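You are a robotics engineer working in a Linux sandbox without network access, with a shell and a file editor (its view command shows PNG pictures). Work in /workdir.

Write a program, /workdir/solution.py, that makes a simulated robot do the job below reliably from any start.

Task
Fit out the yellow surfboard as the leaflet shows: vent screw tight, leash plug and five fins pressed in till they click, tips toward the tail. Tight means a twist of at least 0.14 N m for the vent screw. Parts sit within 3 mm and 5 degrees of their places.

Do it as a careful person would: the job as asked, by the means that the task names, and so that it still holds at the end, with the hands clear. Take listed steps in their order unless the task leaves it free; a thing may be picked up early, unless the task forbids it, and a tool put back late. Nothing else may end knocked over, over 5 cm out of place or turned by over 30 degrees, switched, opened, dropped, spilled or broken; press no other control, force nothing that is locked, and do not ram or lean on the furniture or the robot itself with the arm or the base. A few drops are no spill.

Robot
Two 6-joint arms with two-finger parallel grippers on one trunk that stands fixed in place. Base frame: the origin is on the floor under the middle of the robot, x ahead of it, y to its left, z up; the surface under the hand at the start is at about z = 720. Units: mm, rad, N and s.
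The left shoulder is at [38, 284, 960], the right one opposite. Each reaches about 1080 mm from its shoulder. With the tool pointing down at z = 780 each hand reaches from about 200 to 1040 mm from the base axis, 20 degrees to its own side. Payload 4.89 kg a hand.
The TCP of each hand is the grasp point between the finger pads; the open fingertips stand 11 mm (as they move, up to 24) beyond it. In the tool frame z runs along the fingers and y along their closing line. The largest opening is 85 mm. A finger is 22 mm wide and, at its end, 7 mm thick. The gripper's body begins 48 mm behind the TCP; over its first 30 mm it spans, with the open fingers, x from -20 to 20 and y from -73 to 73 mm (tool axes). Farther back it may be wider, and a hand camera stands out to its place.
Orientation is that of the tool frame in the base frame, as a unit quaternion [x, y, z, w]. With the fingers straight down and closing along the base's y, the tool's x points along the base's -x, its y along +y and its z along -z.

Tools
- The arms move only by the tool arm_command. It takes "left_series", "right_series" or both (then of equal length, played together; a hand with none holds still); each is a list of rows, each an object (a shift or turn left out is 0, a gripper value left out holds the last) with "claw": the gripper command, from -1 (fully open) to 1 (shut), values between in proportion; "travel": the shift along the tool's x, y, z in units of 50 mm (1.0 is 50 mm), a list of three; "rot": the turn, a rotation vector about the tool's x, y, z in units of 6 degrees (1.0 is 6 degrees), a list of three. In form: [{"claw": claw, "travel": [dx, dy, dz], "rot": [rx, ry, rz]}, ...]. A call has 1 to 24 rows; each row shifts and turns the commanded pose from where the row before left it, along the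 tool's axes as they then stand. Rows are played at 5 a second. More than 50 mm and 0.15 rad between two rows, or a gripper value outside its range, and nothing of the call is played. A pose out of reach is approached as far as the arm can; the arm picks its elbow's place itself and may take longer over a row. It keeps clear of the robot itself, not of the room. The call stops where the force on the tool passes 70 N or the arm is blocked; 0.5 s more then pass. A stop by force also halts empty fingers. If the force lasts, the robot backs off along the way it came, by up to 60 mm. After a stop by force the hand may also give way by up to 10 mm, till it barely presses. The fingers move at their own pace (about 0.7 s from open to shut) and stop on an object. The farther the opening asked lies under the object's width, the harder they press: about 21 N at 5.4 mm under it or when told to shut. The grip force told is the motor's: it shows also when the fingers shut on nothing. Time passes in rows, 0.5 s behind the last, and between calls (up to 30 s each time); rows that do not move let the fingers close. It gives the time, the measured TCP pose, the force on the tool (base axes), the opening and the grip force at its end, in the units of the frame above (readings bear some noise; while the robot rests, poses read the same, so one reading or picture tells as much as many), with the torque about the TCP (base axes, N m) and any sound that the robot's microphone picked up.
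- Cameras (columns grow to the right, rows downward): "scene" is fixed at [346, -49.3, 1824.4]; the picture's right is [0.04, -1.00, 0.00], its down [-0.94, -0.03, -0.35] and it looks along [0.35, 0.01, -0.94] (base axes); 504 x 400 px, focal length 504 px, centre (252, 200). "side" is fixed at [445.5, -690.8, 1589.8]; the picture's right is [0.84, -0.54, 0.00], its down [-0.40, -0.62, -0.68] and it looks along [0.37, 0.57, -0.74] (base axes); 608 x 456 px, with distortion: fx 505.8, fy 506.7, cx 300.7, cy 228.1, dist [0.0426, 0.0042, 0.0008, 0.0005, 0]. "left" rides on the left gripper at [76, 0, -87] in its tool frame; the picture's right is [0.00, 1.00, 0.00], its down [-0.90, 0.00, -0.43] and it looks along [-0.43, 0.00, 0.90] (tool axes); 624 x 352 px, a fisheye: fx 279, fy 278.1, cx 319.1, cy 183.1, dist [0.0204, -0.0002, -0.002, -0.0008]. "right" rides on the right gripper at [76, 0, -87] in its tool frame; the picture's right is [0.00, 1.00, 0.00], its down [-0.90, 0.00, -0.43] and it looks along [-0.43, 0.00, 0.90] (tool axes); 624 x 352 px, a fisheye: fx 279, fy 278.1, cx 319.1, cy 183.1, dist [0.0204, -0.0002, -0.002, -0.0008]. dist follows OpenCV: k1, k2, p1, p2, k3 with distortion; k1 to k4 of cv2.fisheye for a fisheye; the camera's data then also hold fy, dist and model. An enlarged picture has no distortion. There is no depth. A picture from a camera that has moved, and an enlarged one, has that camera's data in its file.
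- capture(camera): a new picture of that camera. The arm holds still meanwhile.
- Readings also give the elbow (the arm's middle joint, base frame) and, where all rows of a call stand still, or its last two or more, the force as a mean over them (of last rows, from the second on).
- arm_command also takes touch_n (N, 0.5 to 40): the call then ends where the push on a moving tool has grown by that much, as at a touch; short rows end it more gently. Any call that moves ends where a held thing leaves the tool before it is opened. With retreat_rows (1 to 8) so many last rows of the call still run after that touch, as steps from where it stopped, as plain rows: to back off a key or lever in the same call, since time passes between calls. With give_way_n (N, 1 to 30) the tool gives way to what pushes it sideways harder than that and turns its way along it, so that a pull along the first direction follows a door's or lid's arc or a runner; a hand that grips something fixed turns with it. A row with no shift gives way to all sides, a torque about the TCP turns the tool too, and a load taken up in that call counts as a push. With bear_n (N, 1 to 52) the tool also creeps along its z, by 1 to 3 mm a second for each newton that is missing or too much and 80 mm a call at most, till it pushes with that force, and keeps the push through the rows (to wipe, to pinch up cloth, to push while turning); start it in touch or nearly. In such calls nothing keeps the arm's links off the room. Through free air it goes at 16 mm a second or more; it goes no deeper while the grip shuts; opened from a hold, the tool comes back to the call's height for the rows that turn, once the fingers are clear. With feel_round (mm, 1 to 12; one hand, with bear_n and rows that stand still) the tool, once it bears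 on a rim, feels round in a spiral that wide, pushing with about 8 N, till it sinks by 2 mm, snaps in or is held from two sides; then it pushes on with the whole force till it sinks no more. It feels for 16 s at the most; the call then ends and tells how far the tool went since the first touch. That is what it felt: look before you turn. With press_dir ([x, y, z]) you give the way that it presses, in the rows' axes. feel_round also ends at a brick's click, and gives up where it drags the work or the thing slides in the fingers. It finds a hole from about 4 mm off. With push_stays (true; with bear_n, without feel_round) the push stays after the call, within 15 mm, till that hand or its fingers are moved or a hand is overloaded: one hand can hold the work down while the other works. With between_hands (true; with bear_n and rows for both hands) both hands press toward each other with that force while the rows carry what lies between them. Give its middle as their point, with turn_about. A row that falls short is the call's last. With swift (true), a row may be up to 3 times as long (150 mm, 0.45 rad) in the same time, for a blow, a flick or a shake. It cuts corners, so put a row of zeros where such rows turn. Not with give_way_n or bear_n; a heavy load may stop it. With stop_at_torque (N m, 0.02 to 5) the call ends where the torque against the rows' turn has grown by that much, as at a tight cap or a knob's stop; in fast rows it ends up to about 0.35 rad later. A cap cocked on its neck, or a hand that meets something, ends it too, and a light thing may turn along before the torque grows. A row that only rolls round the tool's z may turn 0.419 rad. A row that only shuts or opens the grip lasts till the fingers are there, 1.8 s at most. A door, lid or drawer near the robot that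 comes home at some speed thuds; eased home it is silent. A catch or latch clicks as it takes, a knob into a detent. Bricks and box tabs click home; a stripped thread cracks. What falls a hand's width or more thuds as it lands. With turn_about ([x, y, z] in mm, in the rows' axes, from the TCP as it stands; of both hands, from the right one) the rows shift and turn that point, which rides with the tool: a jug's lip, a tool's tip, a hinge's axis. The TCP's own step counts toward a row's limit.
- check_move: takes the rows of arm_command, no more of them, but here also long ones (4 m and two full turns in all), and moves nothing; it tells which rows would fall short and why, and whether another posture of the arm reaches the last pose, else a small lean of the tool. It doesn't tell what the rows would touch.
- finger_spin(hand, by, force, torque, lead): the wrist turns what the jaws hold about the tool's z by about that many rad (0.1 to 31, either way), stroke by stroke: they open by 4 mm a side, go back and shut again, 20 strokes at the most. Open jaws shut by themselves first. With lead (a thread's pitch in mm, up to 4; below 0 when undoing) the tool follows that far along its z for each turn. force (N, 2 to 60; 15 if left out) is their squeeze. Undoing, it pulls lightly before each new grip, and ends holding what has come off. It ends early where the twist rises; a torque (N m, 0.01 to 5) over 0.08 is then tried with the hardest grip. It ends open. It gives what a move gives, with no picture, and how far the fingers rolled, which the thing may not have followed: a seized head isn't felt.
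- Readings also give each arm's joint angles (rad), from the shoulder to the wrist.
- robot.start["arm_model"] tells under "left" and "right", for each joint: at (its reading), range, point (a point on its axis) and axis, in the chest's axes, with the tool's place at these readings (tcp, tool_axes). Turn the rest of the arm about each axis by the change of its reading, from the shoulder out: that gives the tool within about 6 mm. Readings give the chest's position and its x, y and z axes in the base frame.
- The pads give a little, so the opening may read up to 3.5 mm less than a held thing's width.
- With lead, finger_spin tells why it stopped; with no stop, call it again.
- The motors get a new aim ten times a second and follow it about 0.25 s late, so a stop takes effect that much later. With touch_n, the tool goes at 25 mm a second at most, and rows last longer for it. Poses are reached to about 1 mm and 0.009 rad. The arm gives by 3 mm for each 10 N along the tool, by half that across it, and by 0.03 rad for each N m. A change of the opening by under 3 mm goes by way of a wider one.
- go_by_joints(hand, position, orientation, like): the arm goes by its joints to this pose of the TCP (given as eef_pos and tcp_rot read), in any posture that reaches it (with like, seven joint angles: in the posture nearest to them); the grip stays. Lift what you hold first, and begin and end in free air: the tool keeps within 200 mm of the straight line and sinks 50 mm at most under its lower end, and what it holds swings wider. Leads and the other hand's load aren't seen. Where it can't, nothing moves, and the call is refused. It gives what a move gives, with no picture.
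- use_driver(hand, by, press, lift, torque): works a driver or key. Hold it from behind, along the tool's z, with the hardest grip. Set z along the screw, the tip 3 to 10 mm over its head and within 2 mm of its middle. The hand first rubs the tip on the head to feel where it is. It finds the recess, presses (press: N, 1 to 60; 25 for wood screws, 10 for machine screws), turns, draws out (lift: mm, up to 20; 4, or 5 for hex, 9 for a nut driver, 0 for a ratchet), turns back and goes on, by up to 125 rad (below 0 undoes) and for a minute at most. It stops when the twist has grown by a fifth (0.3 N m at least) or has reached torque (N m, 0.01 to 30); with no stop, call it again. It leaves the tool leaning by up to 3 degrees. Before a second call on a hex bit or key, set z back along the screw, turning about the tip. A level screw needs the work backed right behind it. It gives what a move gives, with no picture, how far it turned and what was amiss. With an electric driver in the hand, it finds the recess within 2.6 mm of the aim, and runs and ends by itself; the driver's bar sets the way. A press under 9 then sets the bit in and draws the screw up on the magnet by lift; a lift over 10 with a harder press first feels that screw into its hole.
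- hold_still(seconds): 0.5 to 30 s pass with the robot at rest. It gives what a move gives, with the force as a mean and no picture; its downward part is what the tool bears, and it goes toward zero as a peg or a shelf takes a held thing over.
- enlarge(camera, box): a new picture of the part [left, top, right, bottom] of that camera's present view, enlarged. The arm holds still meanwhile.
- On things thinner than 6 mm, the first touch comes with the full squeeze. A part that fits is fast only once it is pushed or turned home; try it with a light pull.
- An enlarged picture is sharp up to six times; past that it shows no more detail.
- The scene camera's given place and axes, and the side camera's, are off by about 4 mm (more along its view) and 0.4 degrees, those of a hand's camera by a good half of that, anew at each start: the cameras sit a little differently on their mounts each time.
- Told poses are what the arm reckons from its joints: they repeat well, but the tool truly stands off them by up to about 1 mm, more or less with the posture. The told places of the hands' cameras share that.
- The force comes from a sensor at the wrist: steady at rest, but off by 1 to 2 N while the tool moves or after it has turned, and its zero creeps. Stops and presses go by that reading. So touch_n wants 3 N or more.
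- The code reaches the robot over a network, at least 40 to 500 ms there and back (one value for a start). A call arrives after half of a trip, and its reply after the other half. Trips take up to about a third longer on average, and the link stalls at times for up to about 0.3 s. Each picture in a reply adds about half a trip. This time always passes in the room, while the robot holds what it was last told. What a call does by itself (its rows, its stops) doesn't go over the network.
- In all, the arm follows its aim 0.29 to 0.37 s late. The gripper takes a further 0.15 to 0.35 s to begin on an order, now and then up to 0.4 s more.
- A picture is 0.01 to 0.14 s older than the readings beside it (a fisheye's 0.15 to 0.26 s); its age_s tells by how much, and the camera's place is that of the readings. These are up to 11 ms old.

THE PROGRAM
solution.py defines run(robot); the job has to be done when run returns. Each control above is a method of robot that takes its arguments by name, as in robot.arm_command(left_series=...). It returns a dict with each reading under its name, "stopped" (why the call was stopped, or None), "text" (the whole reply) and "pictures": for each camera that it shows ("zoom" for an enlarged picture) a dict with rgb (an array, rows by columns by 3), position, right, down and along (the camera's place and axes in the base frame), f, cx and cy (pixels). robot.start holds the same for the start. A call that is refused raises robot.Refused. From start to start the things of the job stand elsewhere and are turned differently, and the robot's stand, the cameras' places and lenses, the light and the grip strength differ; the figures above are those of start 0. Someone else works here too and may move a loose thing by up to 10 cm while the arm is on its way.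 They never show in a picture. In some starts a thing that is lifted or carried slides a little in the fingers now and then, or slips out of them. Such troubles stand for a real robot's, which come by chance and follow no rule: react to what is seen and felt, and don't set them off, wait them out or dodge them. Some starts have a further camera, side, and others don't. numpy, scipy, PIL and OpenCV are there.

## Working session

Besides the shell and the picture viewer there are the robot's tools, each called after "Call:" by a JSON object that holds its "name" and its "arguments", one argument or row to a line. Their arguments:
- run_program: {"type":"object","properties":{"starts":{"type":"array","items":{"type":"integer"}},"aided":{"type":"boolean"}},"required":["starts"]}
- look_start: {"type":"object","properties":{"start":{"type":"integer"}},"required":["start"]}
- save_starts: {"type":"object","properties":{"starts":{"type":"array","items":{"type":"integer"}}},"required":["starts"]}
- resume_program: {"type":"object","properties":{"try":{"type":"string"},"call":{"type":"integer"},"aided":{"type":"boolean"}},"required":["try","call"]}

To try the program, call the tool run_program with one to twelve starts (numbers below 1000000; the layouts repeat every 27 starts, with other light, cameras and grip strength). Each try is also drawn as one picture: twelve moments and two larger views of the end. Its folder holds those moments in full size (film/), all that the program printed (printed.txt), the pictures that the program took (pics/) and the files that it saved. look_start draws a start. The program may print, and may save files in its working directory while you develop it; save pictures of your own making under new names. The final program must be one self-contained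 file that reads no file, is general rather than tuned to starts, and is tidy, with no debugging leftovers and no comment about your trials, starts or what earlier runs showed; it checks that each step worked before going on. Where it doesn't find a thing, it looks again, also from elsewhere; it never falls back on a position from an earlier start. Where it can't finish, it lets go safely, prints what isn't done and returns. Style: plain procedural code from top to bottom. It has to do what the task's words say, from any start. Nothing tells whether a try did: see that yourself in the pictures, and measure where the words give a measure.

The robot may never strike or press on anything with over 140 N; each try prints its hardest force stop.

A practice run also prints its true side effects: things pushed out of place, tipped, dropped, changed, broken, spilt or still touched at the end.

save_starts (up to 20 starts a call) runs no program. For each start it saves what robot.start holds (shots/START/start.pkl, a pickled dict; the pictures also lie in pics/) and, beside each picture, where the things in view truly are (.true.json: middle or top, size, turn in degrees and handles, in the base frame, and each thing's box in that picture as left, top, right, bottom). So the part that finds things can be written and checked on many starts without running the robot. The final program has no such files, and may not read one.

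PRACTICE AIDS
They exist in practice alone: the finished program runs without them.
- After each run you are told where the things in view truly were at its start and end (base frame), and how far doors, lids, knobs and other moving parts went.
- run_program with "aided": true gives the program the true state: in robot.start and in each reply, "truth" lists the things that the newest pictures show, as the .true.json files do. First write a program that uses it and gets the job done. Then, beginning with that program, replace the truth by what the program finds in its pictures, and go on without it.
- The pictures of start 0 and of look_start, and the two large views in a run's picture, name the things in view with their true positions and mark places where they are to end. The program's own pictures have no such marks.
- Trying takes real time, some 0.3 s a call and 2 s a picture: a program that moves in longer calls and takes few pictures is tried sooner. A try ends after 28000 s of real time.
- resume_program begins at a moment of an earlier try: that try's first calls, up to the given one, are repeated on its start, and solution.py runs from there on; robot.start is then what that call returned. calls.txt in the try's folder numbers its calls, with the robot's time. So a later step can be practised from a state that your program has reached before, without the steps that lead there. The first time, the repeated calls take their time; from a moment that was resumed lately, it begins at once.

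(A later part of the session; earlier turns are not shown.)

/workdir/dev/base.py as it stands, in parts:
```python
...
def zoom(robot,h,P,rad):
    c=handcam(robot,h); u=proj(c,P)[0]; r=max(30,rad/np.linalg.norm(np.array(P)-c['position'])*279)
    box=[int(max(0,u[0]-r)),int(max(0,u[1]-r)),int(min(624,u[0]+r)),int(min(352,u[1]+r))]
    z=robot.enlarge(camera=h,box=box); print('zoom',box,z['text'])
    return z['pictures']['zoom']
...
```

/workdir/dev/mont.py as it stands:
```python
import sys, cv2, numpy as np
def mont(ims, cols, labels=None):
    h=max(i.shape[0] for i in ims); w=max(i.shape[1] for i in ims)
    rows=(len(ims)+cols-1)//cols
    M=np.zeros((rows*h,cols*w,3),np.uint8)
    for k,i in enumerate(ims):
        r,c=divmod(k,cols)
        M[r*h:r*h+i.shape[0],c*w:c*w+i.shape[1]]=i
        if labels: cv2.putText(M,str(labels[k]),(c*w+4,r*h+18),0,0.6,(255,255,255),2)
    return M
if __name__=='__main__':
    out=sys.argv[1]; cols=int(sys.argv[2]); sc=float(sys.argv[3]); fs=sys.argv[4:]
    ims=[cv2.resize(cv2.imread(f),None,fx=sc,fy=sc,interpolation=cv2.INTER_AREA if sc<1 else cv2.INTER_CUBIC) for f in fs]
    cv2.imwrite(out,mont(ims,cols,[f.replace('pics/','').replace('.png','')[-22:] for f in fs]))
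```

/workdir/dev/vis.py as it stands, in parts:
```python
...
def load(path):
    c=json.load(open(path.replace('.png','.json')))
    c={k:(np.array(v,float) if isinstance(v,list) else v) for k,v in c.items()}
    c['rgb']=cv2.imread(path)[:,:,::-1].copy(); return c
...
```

Call:
{"name": "run_program", "arguments": {
  "starts": [27],
  "aided": true
}}

```text
start 27: the program ran to its end; ended at 153 s after 91 calls; force stops 0; side effects: none; picture: runs/007_start27/film.png
truly, at the start (base frame, mm): large fin middle [840.0, -179.0, 786.0], turned -92.0 degrees; large fin middle [790.0, -177.0, 786.0], turned -92.0 degrees; medium fin middle [740.0, -175.0, 777.0], turned -92.0 degrees; medium fin middle [690.0, -174.0, 777.0], turned -92.0 degrees; small fin middle [640.0, -171.0, 765.0], turned -92.0 degrees; leash plug middle [637.0, -351.0, 732.0], turned -138.0 degrees; vent screw middle [946.0, -121.0, 732.0], turned 180.0 degrees; fin holder middle [740.0, -196.0, 731.0], turned -92.0 degrees
truly, at the end (base frame, mm): large fin middle [840.0, -179.0, 786.0], turned -92.0 degrees; large fin middle [790.0, -177.0, 786.0], turned -92.0 degrees; medium fin middle [740.0, -175.0, 777.0], turned -92.0 degrees; medium fin middle [690.0, -174.0, 777.0], turned -92.0 degrees; small fin middle [780.0, 64.0, 812.0], turned -90.0 degrees; leash plug middle [780.0, -21.0, 789.0], turned -140.0 degrees; vent screw middle [946.0, -121.0, 732.0], turned 180.0 degrees; fin holder middle [740.0, -196.0, 731.0], turned -92.0 degrees
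 an f, cx and cy of its own
zoom [246, 127, 387, 269] 4.18 times; it has an f, cx and cy of its own
in 107.9 [779.7, 66.2, 840.0] F [-0.5, -0.4, 0.1] T [0.04, -0.09, 0.02] gap 6.4 25.0 []
in 109.6 [779.6, 66.3, 838.2] F [-0.3, 0.0, 1.4] T [-0.01, -0.07, 0.02] gap 6.4 24.6 []
in 111.2 [779.6, 66.8, 837.7] F [-0.1, 0.3, 3.6] T [-0.02, 0.0, 0.01] gap 6.4 25.4 []
in 112.9 [779.9, 67.4, 835.8] F [0.0, 1.7, 3.9] T [-0.11, -0.06, 0.0] gap 6.4 25.2 []
in 114.6 [779.9, 67.1, 833.9] F [0.5, 1.6, 3.9] T [-0.05, -0.04, 0.0] gap 6.4 25.3 []
in 116.3 [780.0, 68.0, 832.3] F [0.4, 2.5, 3.9] T [-0.06, -0.03, 0.01] gap 6.4 25.3 []
in 117.9 [779.6, 67.9, 831.0] F [0.5, 3.4, 4.9] T [-0.05, -0.12, 0.0] gap 6.4 25.0 []
in 119.7 [779.7, 68.2, 828.4] F [1.1, 4.0, 5.3] T [0.02, -0.15, 0.0] gap 6.4 26.2 []
in 121.3 [780.0, 68.3, 827.6] F [0.0, 4.6, 7.2] T [0.0, 0.0, 0.01] gap 6.4 25.5 []
in 123.0 [779.9, 68.3, 827.4] F [-0.1, 2.2, 10.9] T [-0.07, 0.01, 0.01] gap 6.4 25.1 []
in 124.7 [779.8, 68.1, 827.4] F [-0.2, 3.3, 12.3] T [-0.01, -0.08, 0.01] gap 6.4 25.0 []
in 126.3 [780.1, 68.2, 827.3] F [-0.7, 1.4, 16.5] T [-0.03, 0.03, 0.0] gap 6.4 24.9 []
in 128.1 [780.4, 68.1, 827.2] F [-1.2, 2.9, 19.8] T [0.01, -0.07, 0.01] gap 6.4 24.6 []
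in 129.7 [780.7, 68.0, 827.3] F [-0.6, 2.1, 22.8] T [-0.03, -0.1, 0.01] gap 6.4 24.9 []
in 131.4 [780.8, 68.1, 827.3] F [-0.9, 1.7, 25.8] T [0.03, -0.03, 0.0] gap 6.4 24.9 []
in 133.1 [781.1, 68.2, 827.2] F [-1.5, 1.3, 29.2] T [0.02, 0.04, -0.01] gap 6.4 25.2 []
in 134.7 [781.0, 67.7, 822.1] F [-0.3, 1.8, 25.3] T [0.02, 0.03, 0.01] gap 6.8 25.8 []
in 136.4 [781.0, 67.9, 821.5] F [-0.8, 1.9, 27.1] T [0.03, 0.03, 0.01] gap 6.8 24.8 []
in 138.2 [780.8, 67.8, 817.4] F [-0.9, 0.9, 25.5] T [0.12, 0.02, 0.0] gap 6.8 25.7 []
in 139.9 [780.7, 67.8, 817.4] F [-1.3, 0.9, 27.0] T [0.14, 0.01, 0.0] gap 6.8 25.3 []
in 141.6 [780.5, 67.8, 813.7] F [-0.5, 0.8, 23.5] T [0.12, 0.05, 0.0] gap 6.8 25.8 []
in 143.2 [780.6, 67.8, 813.1] F [-1.5, 1.0, 27.4] T [0.04, 0.06, -0.01] gap 6.8 26.0 []
in 145.1 [780.7, 67.9, 812.8] F [-2.7, 0.5, 29.6] T [0.05, -0.02, -0.02] gap 6.8 26.0 []
in 146.8 [780.6, 68.1, 812.4] F [-3.5, 0.1, 33.1] T [0.04, 0.04, -0.03] gap 7.2 25.7 []
[{'centre': [781.0, 64.0, 812.0], 'yaw': -90.0, 'tilt': 21}]
zoom [265, 177, 362, 273] 6.16 times; it has an f, cx and cy of its own
open 150.9 [780.6, 68.1, 812.8] F [-0.3, -0.1, 0.5] T [-0.04, -0.06, 0.01] gap 30.0 0.1 []
fin 153.0 [779.4, 67.4, 899.8] F [-1.0, -0.4, -0.3] T [0.05, -0.14, 0.0] gap 30.0 0.1 []
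```

```bash
cd /workdir; cut -c1-260 runs/007*/printed.txt
```

```text
L 2.5 [559.7, 230.1, 900.1] F [-1.0, 0.9, -0.4] T [-0.11, -0.19, 0.05] gap 85.2 0.0 []
at 6.2 [636.9, -350.7, 756.4] F [0.0, -0.4, -0.4] T [0.08, -0.02, 0.0] gap 55.2 0.1 []
  err [ 0.1 -0.3 -0.4] [0.11 0.   0.  ]
  err [ 0.5 -0.5  0.1] [0.11 0.   0.  ]
  err [-0.3  0.5  0.7] [0.11 0.   0.  ]
  err [-0.5 -0.4 -0.5] [-0.34  0.23  0.  ]
  err [ 0.5  0.3 -0.5] [-0.11 -0.34  0.  ]
  err [-0.3  0.   0.6] [0.11 0.   0.  ]
grip 15.8 [636.9, -351.1, 756.3] F [0.5, -0.1, 0.1] T [0.01, 0.07, -0.03] gap 31.6 25.2 []
up 18.1 [636.3, -351.0, 900.4] F [-0.2, -0.1, -0.7] T [0.03, -0.01, -0.02] gap 31.6 25.8 []
over 22.1 [778.4, -16.1, 900.4] F [-0.1, -0.8, -0.5] T [0.13, -0.03, 0.0] gap 31.6 25.6 []
over 23.8 [779.1, -15.7, 830.1] F [0.3, 0.0, 0.0] T [0.01, 0.05, 0.0] gap 31.6 25.5 []
over 25.7 [779.4, -15.6, 820.9] F [-0.3, -0.2, 0.0] T [0.04, -0.03, -0.01] gap 31.6 26.4 []
  err [ 0.6 -1.1  0.1] [0.   0.11 0.  ]
  err [1.2 0.  0.2] [0.   0.11 0.  ]
  err [-0.6  0.6 -0.5] [-0.11 -0.34  0.  ]
  err [ 0.  -0.1  0. ] [0.   0.11 0.  ]
zoom [241, 196, 302, 257] 8.34 times; it has an f, cx and cy of its own
in 31.9 [780.1, -16.7, 818.9] F [0.1, -0.5, 0.0] T [0.08, 0.01, 0.0] gap 31.6 25.9 []
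in 33.6 [780.2, -16.6, 818.2] F [-0.1, -0.5, 2.7] T [0.08, 0.01, 0.0] gap 31.6 25.8 []
in 35.3 [780.4, -16.5, 818.2] F [-0.6, -0.8, 5.6] T [0.11, 0.01, 0.0] gap 31.6 26.1 []
in 37.0 [780.9, -16.3, 818.2] F [-1.2, -0.6, 9.2] T [0.04, 0.02, 0.0] gap 31.6 25.7 []
in 38.7 [780.8, -16.3, 818.1] F [0.3, -0.3, 12.6] T [0.15, 0.0, 0.0] gap 31.6 25.8 []
in 40.4 [780.9, -15.9, 818.0] F [-0.6, -1.8, 16.7] T [0.1, 0.07, 0.0] gap 31.6 26.0 []
in 42.1 [781.1, -15.9, 817.8] F [-0.7, -1.3, 19.7] T [0.21, 0.07, -0.01] gap 31.6 26.1 []
in 43.8 [781.5, -16.0, 817.6] F [-2.1, -1.9, 22.8] T [0.19, 0.02, -0.01] gap 32.0 25.7 []
in 45.4 [781.7, -16.0, 817.2] F [-2.6, -1.8, 25.2] T [0.15, 0.05, -0.02] gap 32.0 26.0 []
in 47.1 [781.9, -15.9, 815.3] F [-1.3, -2.3, 25.8] T [0.22, 0.05, -0.02] gap 32.0 25.8 []
in 48.8 [782.2, -15.5, 813.6] F [-0.7, -2.3, 26.5] T [0.19, 0.05, -0.02] gap 31.6 25.2 []
in 50.5 [781.9, -15.3, 811.2] F [-2.7, -1.7, 26.1] T [0.21, -0.01, -0.01] gap 31.6 25.4 []
in 52.2 [781.6, -15.9, 809.9] F [0.3, -0.4, 26.8] T [0.23, 0.08, -0.02] gap 31.6 26.1 []
in 53.9 [782.2, -15.6, 807.2] F [-1.4, -1.6, 26.7] T [0.22, 0.08, 0.0] gap 31.6 26.0 []
in 55.6 [781.8, -15.9, 805.7] F [0.4, -0.4, 27.0] T [0.24, 0.1, -0.02] gap 31.6 25.1 []
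in 57.3 [781.9, -16.0, 805.4] F [-0.7, -2.7, 31.4] T [0.13, 0.16, -0.01] gap 31.6 26.1 []
in 58.9 [781.9, -15.9, 805.3] F [-1.4, -2.8, 33.4] T [0.08, 0.22, -0.02] gap 31.6 26.1 []
in 60.7 [781.9, -15.9, 805.3] F [-2.2, -2.8, 37.0] T [-0.03, 0.3, -0.04] gap 31.6 25.7 []
in 62.4 [781.9, -15.9, 805.2] F [-3.1, -3.4, 40.7] T [-0.06, 0.4, -0.03] gap 31.6 26.0 []
in 64.0 [781.9, -15.8, 805.2] F [-4.2, -4.2, 44.2] T [-0.05, 0.45, -0.03] gap 31.6 25.4 []
zoom [242, 196, 303, 257] 8.34 times; it has an f, cx and cy of its own
[{'centre': [781.0, -15.0, 794.0], 'yaw': -136.0, 'tilt': 3}]
open 68.0 [782.1, -16.0, 805.6] F [0.2, -0.2, 0.1] T [0.04, 0.05, 0.0] gap 55.2 0.0 []
over 70.1 [779.2, -15.7, 900.0] F [0.1, -0.2, -0.3] T [0.04, 0.03, -0.02] gap 55.2 0.1 []
fin 73.7 [638.8, -164.4, 899.9] F [1.9, -3.4, -1.3] T [0.34, 0.24, -0.02] gap 25.2 0.0 []
fin 79.3 [639.0, -164.6, 784.6] F [-0.8, -0.2, 0.0] T [0.01, -0.11, 0.03] gap 25.2 0.1 []
  err [ 1.  -0.4  0.4] [-0.16  0.   -0.06]
  err [ 0.3  0.  -0.1] [-0.16  0.   -0.06]
  err [ 0.3  0.  -0.1] [ 0.4  -0.25 -0.06]
  err [-0.8  0.2 -0.4] [-0.08  0.08 -0.06]
  err [ 0.2 -0.1  0.6] [ 0.    0.   -0.06]
  err [ 0.2  0.  -0.5] [ 0.    0.   -0.06]
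grip 88.9 [640.0, -165.0, 784.2] F [-0.2, 0.2, -0.1] T [-0.05, -0.05, 0.01] gap 6.4 24.6 []
fin 91.6 [639.3, -164.6, 899.8] F [-1.0, 0.8, -0.6] T [-0.13, -0.15, -0.01] gap 6.4 25.1 []
fin 95.1 [779.5, 67.8, 899.8] F [-0.6, 0.1, -0.2] T [-0.04, -0.12, 0.01] gap 6.4 24.8 []
fin 96.8 [779.4, 67.7, 842.0] F [0.0, 0.1, -0.2] T [-0.01, -0.03, 0.01] gap 6.4 24.8 []
  err [ 0.6 -0.9  0. ] [-0.08 -0.24 -0.  ]
  err [0.  0.6 0. ] [ 0.16  0.32 -0.  ]
  err [-0.1  0.1 -0.1] [-0.08 -0.24 -0.  ]
  err [-0.1 -0.1  0. ] [-0.08 -0.24 -0.  ]
  err [ 0.  -0.3  0. ] [ 0.16  0.32 -0.  ]
  err [ 0.  -0.2  0.1] [ 0.16  0.32 -0.  ]
[{'centre': [779.0, 60.0, 823.0], 'yaw': -89.0, 'tilt': 1}]
zoom [265, 177, 361, 274] 6.14 times; it has an f, cx and cy of its own
zoom [246, 127, 387, 269] 4.18 times; it has an f, cx and cy of its own
in 107.9 [779.7, 66.2, 840.0] F [-0.5, -0.4, 0.1] T [0.04, -0.09, 0.02] gap 6.4 25.0 []
in 109.6 [779.6, 66.3, 838.2] F [-0.3, 0.0, 1.4] T [-0.01, -0.07, 0.02] gap 6.4 24.6 []
in 111.2 [779.6, 66.8, 837.7] F [-0.1, 0.3, 3.6] T [-0.02, 0.0, 0.01] gap 6.4 25.4 []
in 112.9 [779.9, 67.4, 835.8] F [0.0, 1.7, 3.9] T [-0.11, -0.06, 0.0] gap 6.4 25.2 []
in 114.6 [779.9, 67.1, 833.9] F [0.5, 1.6, 3.9] T [-0.05, -0.04, 0.0] gap 6.4 25.3 []
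in 116.3 [780.0, 68.0, 832.3] F [0.4, 2.5, 3.9] T [-0.06, -0.03, 0.01] gap 6.4 25.3 []
in 117.9 [779.6, 67.9, 831.0] F [0.5, 3.4, 4.9] T [-0.05, -0.12, 0.0] gap 6.4 25.0 []
in 119.7 [779.7, 68.2, 828.4] F [1.1, 4.0, 5.3] T [0.02, -0.15, 0.0] gap 6.4 26.2 []
in 121.3 [780.0, 68.3, 827.6] F [0.0, 4.6, 7.2] T [0.0, 0.0, 0.01] gap 6.4 25.5 []
in 123.0 [779.9, 68.3, 827.4] F [-0.1, 2.2, 10.9] T [-0.07, 0.01, 0.01] gap 6.4 25.1 []
in 124.7 [779.8, 68.1, 827.4] F [-0.2, 3.3, 12.3] T [-0.01, -0.08, 0.01] gap 6.4 25.0 []
in 126.3 [780.1, 68.2, 827.3] F [-0.7, 1.4, 16.5] T [-0.03, 0.03, 0.0] gap 6.4 24.9 []
in 128.1 [780.4, 68.1, 827.2] F [-1.2, 2.9, 19.8] T [0.01, -0.07, 0.01] gap 6.4 24.6 []
in 129.7 [780.7, 68.0, 827.3] F [-0.6, 2.1, 22.8] T [-0.03, -0.1, 0.01] gap 6.4 24.9 []
in 131.4 [780.8, 68.1, 827.3] F [-0.9, 1.7, 25.8] T [0.03, -0.03, 0.0] gap 6.4 24.9 []
in 133.1 [781.1, 68.2, 827.2] F [-1.5, 1.3, 29.2] T [0.02, 0.04, -0.01] gap 6.4 25.2 []
in 134.7 [781.0, 67.7, 822.1] F [-0.3, 1.8, 25.3] T [0.02, 0.03, 0.01] gap 6.8 25.8 []
in 136.4 [781.0, 67.9, 821.5] F [-0.8, 1.9, 27.1] T [0.03, 0.03, 0.01] gap 6.8 24.8 []
in 138.2 [780.8, 67.8, 817.4] F [-0.9, 0.9, 25.5] T [0.12, 0.02, 0.0] gap 6.8 25.7 []
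in 139.9 [780.7, 67.8, 817.4] F [-1.3, 0.9, 27.0] T [0.14, 0.01, 0.0] gap 6.8 25.3 []
in 141.6 [780.5, 67.8, 813.7] F [-0.5, 0.8, 23.5] T [0.12, 0.05, 0.0] gap 6.8 25.8 []
in 143.2 [780.6, 67.8, 813.1] F [-1.5, 1.0, 27.4] T [0.04, 0.06, -0.01] gap 6.8 26.0 []
in 145.1 [780.7, 67.9, 812.8] F [-2.7, 0.5, 29.6] T [0.05, -0.02, -0.02] gap 6.8 26.0 []
in 146.8 [780.6, 68.1, 812.4] F [-3.5, 0.1, 33.1] T [0.04, 0.04, -0.03] gap 7.2 25.7 []
[{'centre': [781.0, 64.0, 812.0], 'yaw': -90.0, 'tilt': 21}]
zoom [265, 177, 362, 273] 6.16 times; it has an f, cx and cy of its own
open 150.9 [780.6, 68.1, 812.8] F [-0.3, -0.1, 0.5] T [-0.04, -0.06, 0.01] gap 30.0 0.1 []
fin 153.0 [779.4, 67.4, 899.8] F [-1.0, -0.4, -0.3] T [0.05, -0.14, 0.0] gap 30.0 0.1 []
```

```bash
cd /workdir/runs/007*/pics; ls *zoom.png | tr '\n' ' '; python3 - <<'E'
import cv2,glob,sys
sys.path.insert(0,'/workdir/dev')
from mont import mont
fs=sorted(glob.glob('*zoom.png'))
ims=[cv2.resize(cv2.imread(f)[::-1,::-1],(500,500),interpolation=cv2.INTER_AREA) for f in fs]
cv2.imwrite('/workdir/dev/m1.png',mont(ims,3,fs))
E
```

```text
023_zoom.png 050_zoom.png 080_zoom.png 081_zoom.png 113_zoom.png 
```

View /workdir/dev/m1.png

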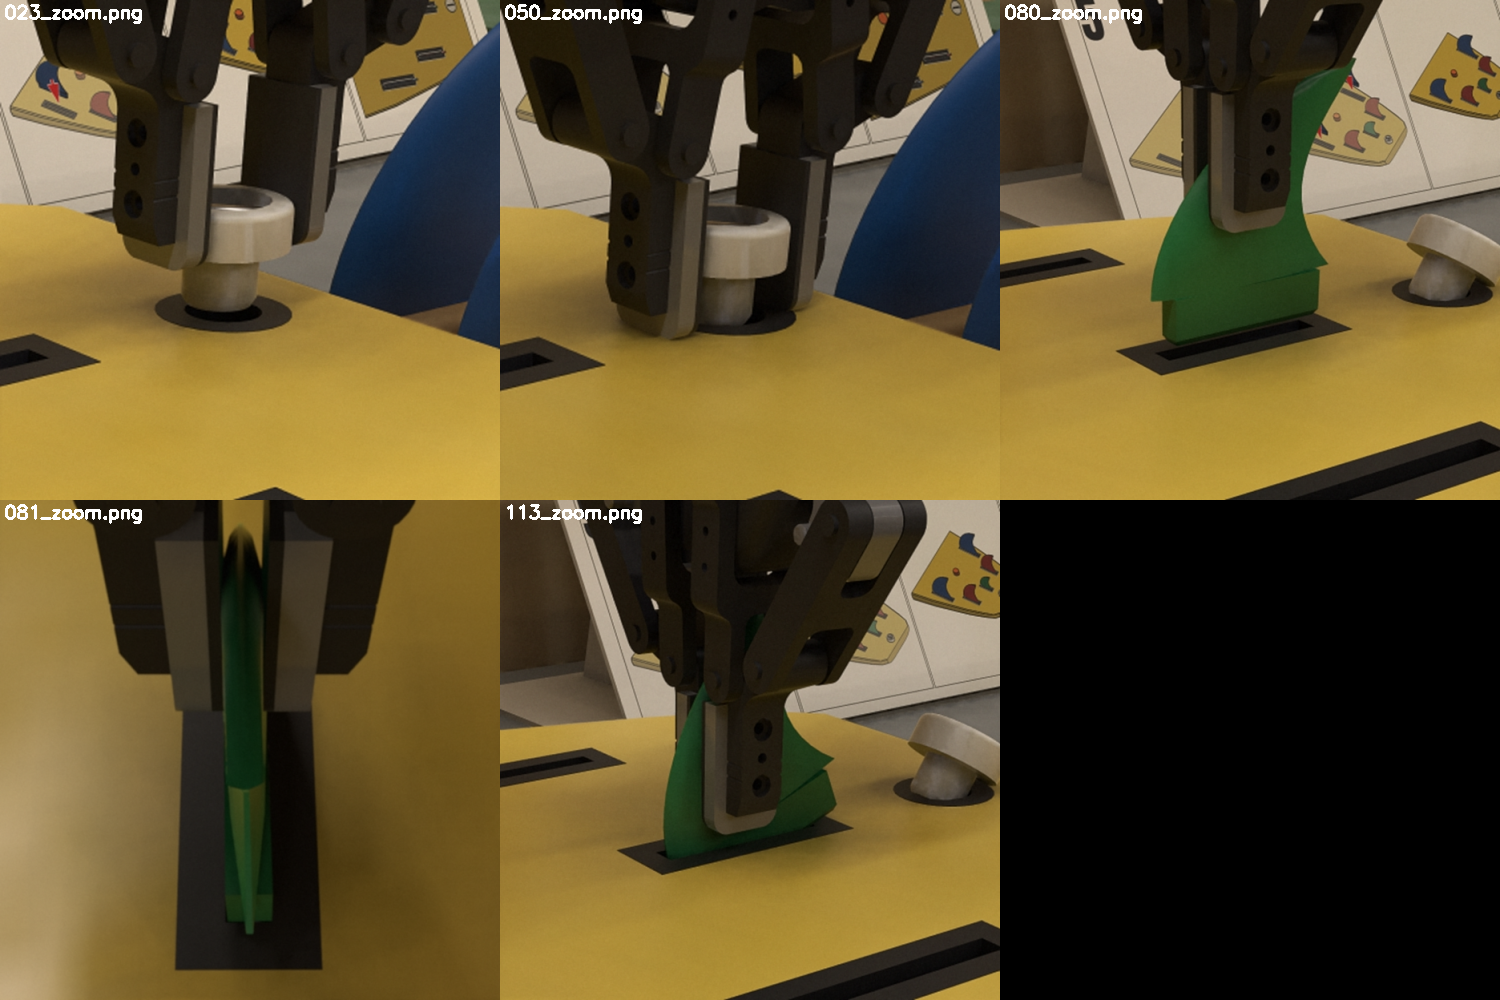

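```bash
cd /workdir
cat > dev/p0_head.py <<'E'
"""Fits out the surfboard in the leaflet's order: vent screw, leash plug, small, medium and large fins.

Units are mm, rad, N. A pose is a 4 x 4 matrix in the robot's base frame.
"""
import cv2
import numpy as np
from scipy import ndimage
from scipy.optimize import least_squares
from scipy.spatial.transform import Rotation

HANDS = ("left", "right")
OTHER = {"left": "right", "right": "left"}
SIDE = {"left": 1, "right": -1}
X, Y, Z = np.eye(3)

# What the program knows at the moment: readings, commanded poses, where things are.
reading = {}
commanded = {}
world = {}


class Trouble(Exception):
    """A step did not work; the caller looks again and tries anew."""


# ---------------------------------------------------------------- geometry

def unit(v):
    v = np.asarray(v, float)
    return v / np.maximum(np.linalg.norm(v, axis=-1, keepdims=True), 1e-12)


def make_pose(position=(0, 0, 0), rotation=np.eye(3)):
    pose = np.eye(4)
    pose[:3, :3], pose[:3, 3] = rotation, position
    return pose


def turn(axis, degrees):
    return make_pose(rotation=Rotation.from_rotvec(unit(axis) * np.radians(degrees)).as_matrix())


def shifted(pose, by):
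    return make_pose(pose[:3, 3] + by, pose[:3, :3])


def nudged(pose, step):
    """The pose shifted by step[:3] and turned by the rotation vector step[3:], both in its own axes."""
    return pose @ make_pose(step[:3], Rotation.from_rotvec(step[3:]).as_matrix())


def inverse(pose):
    return make_pose(-pose[:3, :3].T @ pose[:3, 3], pose[:3, :3].T)


def apply(pose, points):
    return np.asarray(points, float) @ pose[:3, :3].T + pose[:3, 3]


def frame(position, z_axis, y_hint):
    """The pose with this z axis whose y axis comes nearest to the hint."""
    z_axis = unit(z_axis)
    x_axis = unit(np.cross(y_hint, z_axis))
    return make_pose(position, np.stack([x_axis, np.cross(z_axis, x_axis), z_axis], 1))


def heading(degrees):
    return np.array([np.cos(np.radians(degrees)), np.sin(np.radians(degrees)), 0.0])


def difference(a, b):
    """Shift and rotation vector, in base axes, that take pose a to pose b."""
    return b[:3, 3] - a[:3, 3], Rotation.from_matrix(b[:3, :3] @ a[:3, :3].T).as_rotvec()


def apart(a, b):
    shift, twist = difference(a, b)
    return np.linalg.norm(shift), np.degrees(np.linalg.norm(twist))


def angle_between(a, b):
    return np.degrees(np.arccos(np.clip(unit(a) @ unit(b), -1, 1)))


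def line(start, goal, step, turn_step=0.13):
    """Poses on the straight way from start (left out) to goal."""
    shift, twist = difference(start, goal)
    count = int(max(1, np.ceil(np.linalg.norm(shift) / step), np.ceil(np.linalg.norm(twist) / turn_step)))
    return [make_pose(start[:3, 3] + shift * k / count,
                      Rotation.from_rotvec(twist * k / count).as_matrix() @ start[:3, :3])
            for k in range(1, count + 1)]


# ---------------------------------------------------------------- arm kinematics

UPPER_ARM, FOREARM, WRIST_ASIDE, WRIST_AHEAD, WRIST_TO_TCP = 425.0, 392.0, 134.0, 100.0, 242.0
# Base turn, shoulder, elbow, wrist pitch, wrist yaw, roll; with a margin to the stops and singularities.
JOINT_LOW = np.array([-1.9, -1.2, 0.2, -1.0, 0.3, -2.9])
JOINT_HIGH = np.array([1.9, 1.8, 2.6, 4.6, 2.84, 2.9])


def arm_base(hand):
    return np.array([60.0, 420.0 * SIDE[hand], 960.0])


def joints_for(hand, pose):
    """The joint angles for a pose of the tool with the elbow up, or None if it is out of reach."""
    side = SIDE[hand]
    tool_x, tool_z = pose[:3, 0], pose[:3, 2]
    wx, wy, wz = pose[:3, 3] - WRIST_TO_TCP * tool_z - arm_base(hand)
    radius = np.hypot(wx, wy)
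    if radius < 2 * WRIST_ASIDE:
        return None
    azimuth = np.arctan2(wy, wx) + side * np.arcsin(WRIST_ASIDE / radius)
    c, s = np.cos(azimuth), np.sin(azimuth)
    pitch = np.arctan2(-(tool_z[0] * c + tool_z[1] * s), -tool_z[2])
    yaw = np.pi / 2 + side * np.arcsin(np.clip(tool_z[1] * c - tool_z[0] * s, -1, 1))
    ahead = np.array([c * np.cos(pitch), s * np.cos(pitch), -np.sin(pitch)])
    roll = -side * np.arctan2(pose[:3, 1] @ ahead, -tool_x @ ahead)
    out = wx * c + wy * s - WRIST_AHEAD * np.cos(pitch)
    up = wz + WRIST_AHEAD * np.sin(pitch)
    bend = (out ** 2 + up ** 2 - UPPER_ARM ** 2 - FOREARM ** 2) / (2 * UPPER_ARM * FOREARM)
    if abs(bend) > 1:
        return None
    elbow = np.arccos(bend)
    shoulder = np.arctan2(out, up) - np.arctan2(FOREARM * np.sin(elbow), UPPER_ARM + FOREARM * np.cos(elbow))
    joints = np.array([-side * azimuth, shoulder, elbow, shoulder + elbow - pitch, yaw, roll])
    return joints if np.all((joints > JOINT_LOW) & (joints < JOINT_HIGH)) else None


def arm_frames(hand, joints):
    """The tool's pose and the corner points of the arm, from the shoulder to the flange."""
    side = SIDE[hand]
    base_turn, shoulder, elbow, wrist, yaw, roll = joints
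    out = np.array([np.cos(base_turn), -side * np.sin(base_turn), 0.0])
    inward = -side * np.array([-out[1], out[0], 0.0])
    pitch = shoulder + elbow - wrist
    ahead = out * np.cos(pitch) - Z * np.sin(pitch)
    tool_z = (-Z * np.cos(pitch) - out * np.sin(pitch)) * np.sin(yaw) + inward * np.cos(yaw)
    tool_x = -ahead * np.cos(roll) + side * np.cross(tool_z, ahead) * np.sin(roll)
    at_elbow = arm_base(hand) + UPPER_ARM * (out * np.sin(shoulder) + Z * np.cos(shoulder))
    at_wrist = at_elbow + FOREARM * (out * np.sin(shoulder + elbow) + Z * np.cos(shoulder + elbow))
    centre = at_wrist + WRIST_ASIDE * inward + WRIST_AHEAD * ahead
    corners = np.array([arm_base(hand) + 138 * inward, at_elbow + 138 * inward, at_elbow + 7 * inward,
                        at_wrist + 7 * inward, at_wrist + WRIST_ASIDE * inward, centre, centre + 100 * tool_z])
    rotation = np.stack([tool_x, np.cross(tool_z, tool_x), tool_z], 1)
    return make_pose(centre + WRIST_TO_TCP * tool_z, rotation), corners

E
cat > dev/p1_io.py <<'E'

# ---------------------------------------------------------------- commands and readings

def note(reply):
    reading.update({key: value for key, value in reply.items() if key != "pictures"})
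    return reply


def tool_pose(hand):
    return make_pose(reading[hand + "_eef_pos"], Rotation.from_quat(reading[hand + "_tcp_rot"]).as_matrix())


def arm_joints(hand):
    return np.delete(np.array(reading[hand + "_joint angles"], float), 2)


def gap(hand):
    return reading[hand + "_finger_gap"]


def force(hand):
    return np.array(reading[hand + "_contact_force"], float)


def claw(width):
    return float(np.clip(1 - 2 * width / 85, -1, 1))


def follow(robot, paths, widths=None, **options):
    """Plays each hand's list of poses, all hands together. Gives why the robot stopped, or None."""
    count = max(len(path) for path in paths.values())
    heard = ""
    for first in range(0, count, 24):
        series = {}
        for hand, path in paths.items():
            rows = []
            for k in range(first, min(first + 24, count)):
                step = inverse(commanded[hand]) @ path[min(k, len(path) - 1)]
                commanded[hand] = commanded[hand] @ step
                rows.append({"travel": (step[:3, 3] / 50).tolist(),
                             "rot": (Rotation.from_matrix(step[:3, :3]).as_rotvec(degrees=True) / 6).tolist()})
                if widths and hand in widths:
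                    rows[-1]["claw"] = claw(widths[hand])
            series[hand + "_series"] = rows
        reply = note(robot.arm_command(**series, **options))
        heard += reply["text"]
        reading["text"] = heard
        if reply["stopped"] or "bear_n" in options or "give_way_n" in options:
            commanded.update({hand: tool_pose(hand) for hand in paths})
        if reply["stopped"]:
            return reply["stopped"]
    return None


def set_fingers(robot, hand, width):
    follow(robot, {hand: [commanded[hand]]}, {hand: width})


def joint_line(hand, start, goal, step):
    """Tool poses on the straight way in joint space, no more than step apart."""
    count = 1
    while True:
        poses = [arm_frames(hand, start + (goal - start) * k / count)[0] for k in range(count + 1)]
        sizes = np.array([apart(a, b) for a, b in zip(poses, poses[1:])]) / [step, 7.5]
        if sizes.max() <= 1:
            return poses[1:]
        count = max(count + 1, int(count * sizes.max()))


# ---------------------------------------------------------------- cameras

CAMERA_IN_TOOL = make_pose([76.0, 0.0, -87.0], np.array([[0, 1, 0], [-0.9035, 0, -0.4286], [-0.4286, 0, 0.9035]]).T)


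def as_view(picture, camera):
    """A picture with the pose that its camera is told to have, and the one it is found to have."""
    told = make_pose(picture["position"], np.stack([picture[key] for key in ("right", "down", "along")], 1))
    return dict(picture, camera=camera, told=told, pose=nudged(told, world["mount"].get(camera, np.zeros(6))))


def project(view, points):
    local = (np.asarray(points, float) - view["pose"][:3, 3]) @ view["pose"][:3, :3]
    x, y, z = local[..., 0], local[..., 1], local[..., 2]
    if view.get("model") == "fisheye":
        off_axis = np.maximum(np.hypot(x, y), 1e-9)
        theta = np.arctan2(off_axis, z)
        scale = theta * np.polyval(np.append(view["dist"][::-1], 1), theta ** 2) / off_axis
    else:
        scale = 1 / np.maximum(z, 1e-3)
        if view.get("model") == "radial":
            r2 = np.minimum((x * x + y * y) * scale ** 2, 4)
            scale = scale * (1 + view["dist"][0] * r2 + view["dist"][1] * r2 ** 2)
    return np.stack([view["cx"] + view["f"] * x * scale, view["cy"] + view.get("fy", view["f"]) * y * scale], -1)


def capture(robot, camera):
    return as_view(note(robot.capture(camera=camera))["pictures"][camera], camera)


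def present_view(camera):
    """The camera's geometry as it stands now, without a new picture."""
    view = world["lens"][camera]
    if camera in HANDS:
        return dict(view, pose=nudged(tool_pose(camera) @ CAMERA_IN_TOOL, world["mount"][camera]))
    return view


def close_up(robot, camera, centre, radius):
    """An enlarged picture of a ball of space."""
    view = present_view(camera)
    height, width = view["rgb"].shape[:2]
    pixels = project(view, centre + radius * np.vstack([view["pose"][:3, :2].T, -view["pose"][:3, :2].T]))
    low = np.clip(np.minimum(pixels.min(0), pixels.mean(0) - 25), 0, [width - 50, height - 50])
    high = np.clip(np.maximum(pixels.max(0), low + 50), 50, [width, height])
    box = [int(value) for value in (*low, *high)]
    return as_view(note(robot.enlarge(camera=camera, box=box))["pictures"]["zoom"], camera)


def looking(eye, target, camera_side):
    """The tool pose that puts the hand's camera at eye, aimed at target, on that side of the hand."""
    along = unit(np.asarray(target, float) - eye)
    return frame(eye, along, -np.asarray(camera_side, float)) @ inverse(CAMERA_IN_TOOL)


def begin(robot):
    note(robot.start)
    commanded.update({hand: tool_pose(hand) for hand in HANDS})
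    world["mount"] = {hand: np.zeros(6) for hand in HANDS}
    world["lens"] = {camera: as_view(picture, camera) for camera, picture in robot.start["pictures"].items()}

E
cat > dev/dbg.py <<'E'

import pickle, time
def show(tag,h):
    r=reading
    print(tag,r['time'],r[h+'_eef_pos'],'F',r[h+'_contact_force'],'T',r[h+'_ft_torque'],'gap',r[h+'_finger_gap'],r[h+'_grasp_force'],[l[:200] for l in r['text'].split('\n') if not l.startswith(('left_','right_','chest','time','left joints','right joints'))])
def jgo(robot,goals,widths=None,step=45):
    paths={}
    for h,g in goals.items():
        q=joints_for(h,g); assert q is not None,(h,g)
        paths[h]=joint_line(h,arm_joints(h),q,step-3)+[g]
    return follow(robot,paths,widths)
def lgo(robot,h,g,step=30,width=None,**kw):
    return follow(robot,{h:line(commanded[h],g,step)},None if width is None else {h:width},**kw)
def down(p,cam_az,tilt=0):
    "tool down, camera toward azimuth cam_az; tilt>0 leans the wrist to the camera's side"
    return frame(np.array(p,float),-Z,np.cross(-Z,heading(cam_az)))@turn(Y,-tilt)
def keep(name,v,**extra):
    pickle.dump(dict(view=v,reading={k:x for k,x in reading.items() if k!='text'},**extra),open(name+'.pkl','wb'))
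def true(name): return [t for t in reading.get('truth',[]) if t['name']==name]
E
cat > dev/t3.py <<'E'
exec(open('p0_head.py').read()+open('p1_io.py').read()+open('dbg.py').read())
class R: start=pickle.load(open('../shots/19/start.pkl','rb'))
begin(R)
for h in HANDS:
    print(arm_joints(h),joints_for(h,tool_pose(h)).round(3),apart(arm_frames(h,arm_joints(h))[0],tool_pose(h)),arm_frames(h,arm_joints(h))[1][2],reading[h+'_elbow'])
    print((inverse(tool_pose(h))@world['lens'][h]['told']).round(3))
rng=np.random.default_rng(0)
for h in HANDS:
  for i in range(300):
    q=JOINT_LOW+(JOINT_HIGH-JOINT_LOW)*rng.random(6); T=arm_frames(h,q)[0]; q2=joints_for(h,T)
    if q2 is not None: assert apart(arm_frames(h,q2)[0],T)[0]<1e-6 and apart(arm_frames(h,q2)[0],T)[1]<1e-4
print(down([0,0,0],180,30).round(2))
for e,t in (([520,-120,1050],[700,30,950]),):
    T=looking(np.array(e,float),t,Z); print(T.round(2),joints_for('right',T))
    T=looking(np.array(e,float),t,-Z); print(T.round(2),joints_for('right',T))
E
cd dev; python3 t3.py
```

```text
[0.262 0.237 1.45  1.688 1.571 0.262] [0.262 0.237 1.451 1.688 1.571 0.262] (np.float64(0.7064244168924936), np.float64(0.058472098082192704)) [ 154.5663534   387.39336467 1373.11985202] [155.0, 386.9, 1372.9]
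[[ 0.00e+00 -9.03e-01 -4.29e-01  7.54e+01]
 [ 1.00e+00  1.00e-03 -1.00e-03  7.00e-01]
 [ 1.00e-03 -4.29e-01  9.03e-01 -8.77e+01]
 [ 0.00e+00  0.00e+00  0.00e+00  1.00e+00]]
[-0.117  0.279  1.522  1.803  1.574 -0.117] [-0.116  0.279  1.522  1.804  1.575 -0.116] (np.float64(0.47552442193830907), np.float64(0.04019786121323897)) [ 177.05959121 -426.71062469 1368.56580819] [176.9, -426.9, 1368.9]
[[  0.     -0.903  -0.429  75.726]
 [  1.      0.      0.     -0.349]
 [ -0.     -0.429   0.903 -87.251]
 [  0.      0.      0.      1.   ]]
[[-0.87  0.    0.5   0.  ]
 [ 0.    1.   -0.    0.  ]
 [-0.5   0.   -0.87  0.  ]
 [ 0.    0.    0.    1.  ]]
[[-3.0000e-02  6.4000e-01  7.7000e-01  5.8909e+02]
 [-3.0000e-02 -7.7000e-01  6.4000e-01 -6.2420e+01]
 [ 1.0000e+00  0.0000e+00  4.0000e-02  9.7750e+02]
 [ 0.0000e+00  0.0000e+00  0.0000e+00  1.0000e+00]] None
[[-5.80000e-01 -6.40000e-01  5.10000e-01  6.08020e+02]
 [-4.80000e-01  7.70000e-01  4.20000e-01 -4.66500e+01]
 [-6.60000e-01  0.00000e+00 -7.50000e-01  1.03522e+03]
 [ 0.00000e+00  0.00000e+00  0.00000e+00  1.00000e+00]] [ 0.2980313   0.20313571  1.9729748   2.86069824  1.31183926 -0.30398183]
```

```bash
cd /workdir; python3 - <<'E'
import re
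s=open('dev/p1_io.py').read()
s=s.replace('''        return dict(view, pose=nudged(tool_pose(camera) @ CAMERA_IN_TOOL, world["mount"][camera]))''','''        return dict(view, pose=nudged(tool_pose(camera) @ CAMERA_IN_TOOL, world["mount"][camera]))''')
open('dev/p1_io.py','w').write(s)
E
cat > dev/e5.py <<'E'
def run(robot):
    t0=time.time()
    begin(robot)
    # calibration views
    for k,(a,tl) in enumerate(((100,0),(260,0),(180,-25),(180,20))):
        jgo(robot,{'left':down([740+ (0 if tl==0 else tl),110,900],a,tl)})
        follow(robot,{'left':[commanded['left']]*2})
        keep(f'calL{k}',capture(robot,'left'))
        if k==1: keep(f'calLz{k}',close_up(robot,'left',np.array([780,66,782.]),60))
    jgo(robot,{'left':down([600,300,1000],180)})
    for k,(a,tl) in enumerate(((100,0),(260,0),(180,-25),(180,20))):
        jgo(robot,{'right':down([720+ (0 if tl==0 else tl),30,910],a,tl)})
        follow(robot,{'right':[commanded['right']]*2})
        keep(f'calR{k}',capture(robot,'right'))
        if k==1: keep(f'calRz{k}',close_up(robot,'right',np.array([780,66,782.]),60))
    eye=np.array([520,-150,1050.]); tg=np.array([700,30,950.]); v=unit(tg-eye)
    OBS=looking(eye,tg,-Z); AWAY=shifted(OBS,[0,-330,0])
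    jgo(robot,{'right':OBS})
    zt=-(Z-(Z@v)*v)
    FACE=frame(tg,zt,v); FACE=FACE if joints_for('left',FACE) is not None else frame(tg,zt,-v)
    EDGE=frame(tg,zt,np.cross(zt,-v))
    print(joints_for('left',FACE),joints_for('left',EDGE))
    def snap(n,r=None,c=tg):
        follow(robot,{'left':[commanded['left']]*2})
        keep(n,capture(robot,'right') if r is None else close_up(robot,'right',c,r))
    jgo(robot,{'left':EDGE}); snap('g_edge85'); 
    set_fingers(robot,'left',45); snap('g_edge45',80,apply(EDGE,[0,0,-35]))
    set_fingers(robot,'left',20); snap('g_edge20',80,apply(EDGE,[0,0,-35]))
    jgo(robot,{'left':FACE}); snap('g_face20'); snap('g_face20z',90,apply(FACE,[30,0,-45]))
    # small fin, medium, large: show and put back
    for n,(x,z) in enumerate(((670,797),(720,818),(870,835))):
        if n==2: break
        G=down([x,-175,z],90)
        jgo(robot,{'right':AWAY})
        jgo(robot,{'left':shifted(G,[0,0,120])},{'left':22})
        lgo(robot,'left',G,15); set_fingers(robot,'left',0); show('grip','left')
        lgo(robot,'left',shifted(G,[0,0,120]),15)
        jgo(robot,{'left':FACE},step=30); jgo(robot,{'right':OBS}); snap(f'fin{n}',75,apply(FACE,[0,0,25])); show('shown','left')
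        print(true('small fin'),true('medium fin'))
        jgo(robot,{'right':AWAY})
        jgo(robot,{'left':shifted(G,[0,0,120])},step=30)
        lgo(robot,'left',shifted(G,[0,0,20]),15); lgo(robot,'left',G,4,touch_n=6); show('back','left')
        set_fingers(robot,'left',22); lgo(robot,'left',shifted(G,[0,0,120]),30)
    G=down([601,-219,757],120)
    jgo(robot,{'left':shifted(G,[0,0,180])},{'left':50}); lgo(robot,'left',shifted(G,[0,0,40]),25); 
    follow(robot,{'left':[commanded['left']]*2}); keep('screw_own0',close_up(robot,'left',np.array([601,-219,732.]),30))
    lgo(robot,'left',G,15); set_fingers(robot,'left',0); show('grip','left')
    lgo(robot,'left',shifted(G,[0,0,180]),15)
    jgo(robot,{'left':EDGE},step=30); jgo(robot,{'right':OBS}); snap('screw',28,apply(EDGE,[0,0,25])); show('shown','left')
    print(time.time()-t0)
E
cat dev/p0_head.py dev/p1_io.py dev/dbg.py dev/e5.py > solution.py
```

```text
(no output)
```

Call:
{"name": "run_program", "arguments": {
  "starts": [46]
}}

```text
start 46: the program crashed; ended at 17 s after 10 calls; force stops 0; side effects: none; picture: runs/008_start46/film.png
truly, at the start (base frame, mm): large fin middle [870.0, -180.0, 786.0], turned -90.0 degrees; large fin middle [820.0, -180.0, 786.0], turned -90.0 degrees; medium fin middle [770.0, -179.0, 777.0], turned -90.0 degrees; medium fin middle [720.0, -179.0, 777.0], turned -90.0 degrees; small fin middle [670.0, -178.0, 765.0], turned -90.0 degrees; leash plug middle [775.0, -72.0, 732.0], turned 8.0 degrees; vent screw middle [601.0, -219.0, 732.0], turned 126.0 degrees; fin holder middle [770.0, -200.0, 731.0], turned -90.0 degrees
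truly, at the end (base frame, mm): large fin middle [870.0, -180.0, 786.0], turned -90.0 degrees; large fin middle [820.0, -180.0, 786.0], turned -90.0 degrees; medium fin middle [770.0, -179.0, 777.0], turned -90.0 degrees; medium fin middle [720.0, -179.0, 777.0], turned -90.0 degrees; small fin middle [670.0, -178.0, 765.0], turned -90.0 degrees; leash plug middle [775.0, -72.0, 732.0], turned 8.0 degrees; vent screw middle [601.0, -219.0, 732.0], turned 126.0 degrees; fin holder middle [770.0, -200.0, 731.0], turned -90.0 degrees; leaflet middle [1055.0, -134.0, 853.0], turned -81.0 degrees
Traceback (most recent call last):
  File "solution.py", line 303, in run
    jgo(robot,{'left':down([740+ (0 if tl==0 else tl),110,900],a,tl)})
    ~~~^^^^^^^^^^^^^^^^^^^^^^^^^^^^^^^^^^^^^^^^^^^^^^^^^^^^^^^^^^^^^^^
  File "solution.py", line 289, in jgo
    return follow(robot,paths,widths)
  File "solution.py", line 189, in follow
    "rot": (Rotation.from_matrix(step[:3, :3]).as_rotvec(degrees=True) / 6).tolist()})
            ~~~~~~~~~~~~~~~~~~~~^^^^^^^^^^^^^^
  File "scipy/spatial/transform/_rotation.pyx", line 1143, in scipy.spatial.transform._rotation.Rotation.from_matrix
ValueError: Non-positive determinant (left-handed or null coordinate frame) in rotation matrix 0: [[ 8.78155270e-07  1.99204221e-07 -1.96464420e-07]
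 [ 1.89148983e-07  4.29073047e-08 -4.23171692e-08]
 [-7.86652652e-08 -1.78447404e-08  1.75993087e-08]].
```

```bash
cd /workdir; ls runs/008*/
```

```text
calL0.pkl
calL1.pkl
calL2.pkl
calLz1.pkl
calls.txt
film
film.png
pics
printed.txt
solution.py
```

```bash
cd /workdir; python3 - <<'E'
s=open('dev/p1_io.py').read()
s=s.replace('''                step = inverse(commanded[hand]) @ path[min(k, len(path) - 1)]
                commanded[hand] = commanded[hand] @ step
''','''                pose = path[min(k, len(path) - 1)]
                step, commanded[hand] = inverse(commanded[hand]) @ pose, pose
''')
open('dev/p1_io.py','w').write(s)
s=open('dev/dbg.py').read()
s+='''
def timed(robot):
    import types
    T={}
    class P: pass
    p=P(); p.start=robot.start; p.Refused=robot.Refused; p.T=T
    def wrap(n):
        def f(**k):
            t=time.time(); r=getattr(robot,n)(**k); e=T.setdefault(n,[0,0.]); e[0]+=1; e[1]+=time.time()-t; return r
        return f
    for n in 'arm_command capture enlarge check_move finger_spin hold_still go_by_joints'.split(): setattr(p,n,wrap(n))
    return p
'''
open('dev/dbg.py','w').write(s)
s=open('dev/e5.py').read()
s=s.replace("    begin(robot)","    robot=timed(robot); begin(robot)").replace("print(time.time()-t0)","print(time.time()-t0,robot.T)")
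open('dev/e5.py','w').write(s)
E
cat dev/p0_head.py dev/p1_io.py dev/dbg.py dev/e5.py > solution.py
```

```text
(no output)
```

Call:
{"name": "run_program", "arguments": {
  "starts": [46],
  "aided": true
}}

```text
start 46: the program ran to its end; ended at 146 s after 83 calls; force stops 0; side effects: vent screw is still touched; picture: runs/009_start46/film.png
truly, at the start (base frame, mm): large fin middle [870.0, -180.0, 786.0], turned -90.0 degrees; large fin middle [820.0, -180.0, 786.0], turned -90.0 degrees; medium fin middle [770.0, -179.0, 777.0], turned -90.0 degrees; medium fin middle [720.0, -179.0, 777.0], turned -90.0 degrees; small fin middle [670.0, -178.0, 765.0], turned -90.0 degrees; leash plug middle [775.0, -72.0, 732.0], turned 8.0 degrees; vent screw middle [601.0, -219.0, 732.0], turned 126.0 degrees; fin holder middle [770.0, -200.0, 731.0], turned -90.0 degrees
truly, at the end (base frame, mm): large fin middle [870.0, -180.0, 786.0], turned -90.0 degrees; large fin middle [820.0, -180.0, 786.0], turned -90.0 degrees; medium fin middle [770.0, -179.0, 777.0], turned -90.0 degrees; medium fin middle [720.0, -180.0, 777.0], turned -90.0 degrees; small fin middle [670.0, -181.0, 769.0], turned -91.0 degrees; leash plug middle [775.0, -72.0, 732.0], turned 8.0 degrees; vent screw middle [694.0, 25.0, 926.0], turned -128.0 degrees; fin holder middle [770.0, -200.0, 731.0], turned -90.0 degrees; leaflet middle [1055.0, -134.0, 853.0], turned -81.0 degrees
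[ 0.2623725   0.72634657  1.05840988  1.59099473  1.24849    -0.55462041] [0.2623725  0.72634657 1.05840988 1.59099473 1.24849    1.01617591]
grip 74.2 [670.6, -175.1, 795.2] F [2.9, 1.6, 1.8] T [-0.2, 0.46, 0.15] gap 5.6 23.4 []
shown 83.6 [700.6, 30.0, 948.2] F [1.9, 0.7, 0.8] T [-0.01, 0.3, 0.02] gap 5.6 23.3 ['3.90 times; it has an f, cx and cy of its own']
[{'name': 'small fin', 'centre': [695.0, 20.0, 920.0], 'size': [70.0, 7.0, 74.0], 'yaw': -45.0, 'tilt': 22, 'foot_top_z': [885.0, 956.0]}] [{'name': 'medium fin', 'centre': [770.0, -179.0, 777.0], 'size': [92.0, 7.0, 99.0], 'yaw': -90.0, 'tilt': 0, 'foot_top_z': [728.0, 827.0]}, {'name': 'medium fin', 'centre': [720.0, -179.0, 777.0], 'size': [92.0, 7.0, 99.0], 'yaw': -90.0, 'tilt': 0, 'foot_top_z': [728.0, 827.0]}]
back 93.4 [670.6, -175.7, 810.2] F [0.4, 0.1, -0.3] T [-0.01, 0.06, 0.01] gap 5.6 22.9 ["stopped in row 4 (left hand): the force on the tool changed by as much as was asked; the commanded pose now lies on the row's line, as far along as the tool got"]
grip 103.3 [719.6, -174.0, 817.8] F [0.4, 0.2, 0.5] T [-0.02, 0.08, 0.0] gap 5.2 22.4 []
shown 112.4 [700.5, 31.4, 949.3] F [-0.9, 0.1, -1.4] T [-0.02, -0.08, -0.05] gap 5.2 22.6 ['3.95 times; it has an f, cx and cy of its own']
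[{'name': 'small fin', 'centre': [670.0, -181.0, 769.0], 'size': [70.0, 7.0, 74.0], 'yaw': -91.0, 'tilt': 20, 'foot_top_z': [722.0, 816.0]}] [{'name': 'medium fin', 'centre': [770.0, -179.0, 777.0], 'size': [92.0, 7.0, 99.0], 'yaw': -90.0, 'tilt': 0, 'foot_top_z': [728.0, 827.0]}, {'name': 'medium fin', 'centre': [693.0, 17.0, 912.0], 'size': [92.0, 7.0, 99.0], 'yaw': -45.0, 'tilt': 21, 'foot_top_z': [864.0, 960.0]}]
back 122.3 [719.8, -174.6, 818.3] F [0.2, -0.3, -1.0] T [0.03, 0.03, 0.0] gap 5.2 21.9 []
grip 134.3 [600.6, -217.9, 757.8] F [-0.5, 0.4, -1.5] T [-0.07, -0.09, -0.06] gap 27.2 25.1 []
shown 145.7 [700.6, 31.0, 949.7] F [-2.5, -0.7, -3.1] T [-0.04, -0.32, -0.2] gap 27.2 24.4 ['8.34 times; it has an f, cx and cy of its own']
222.06706523895264 {'arm_command': [64, 185.02000784873962], 'capture': [10, 19.18242883682251], 'enlarge': [9, 17.18443274497986]}
```

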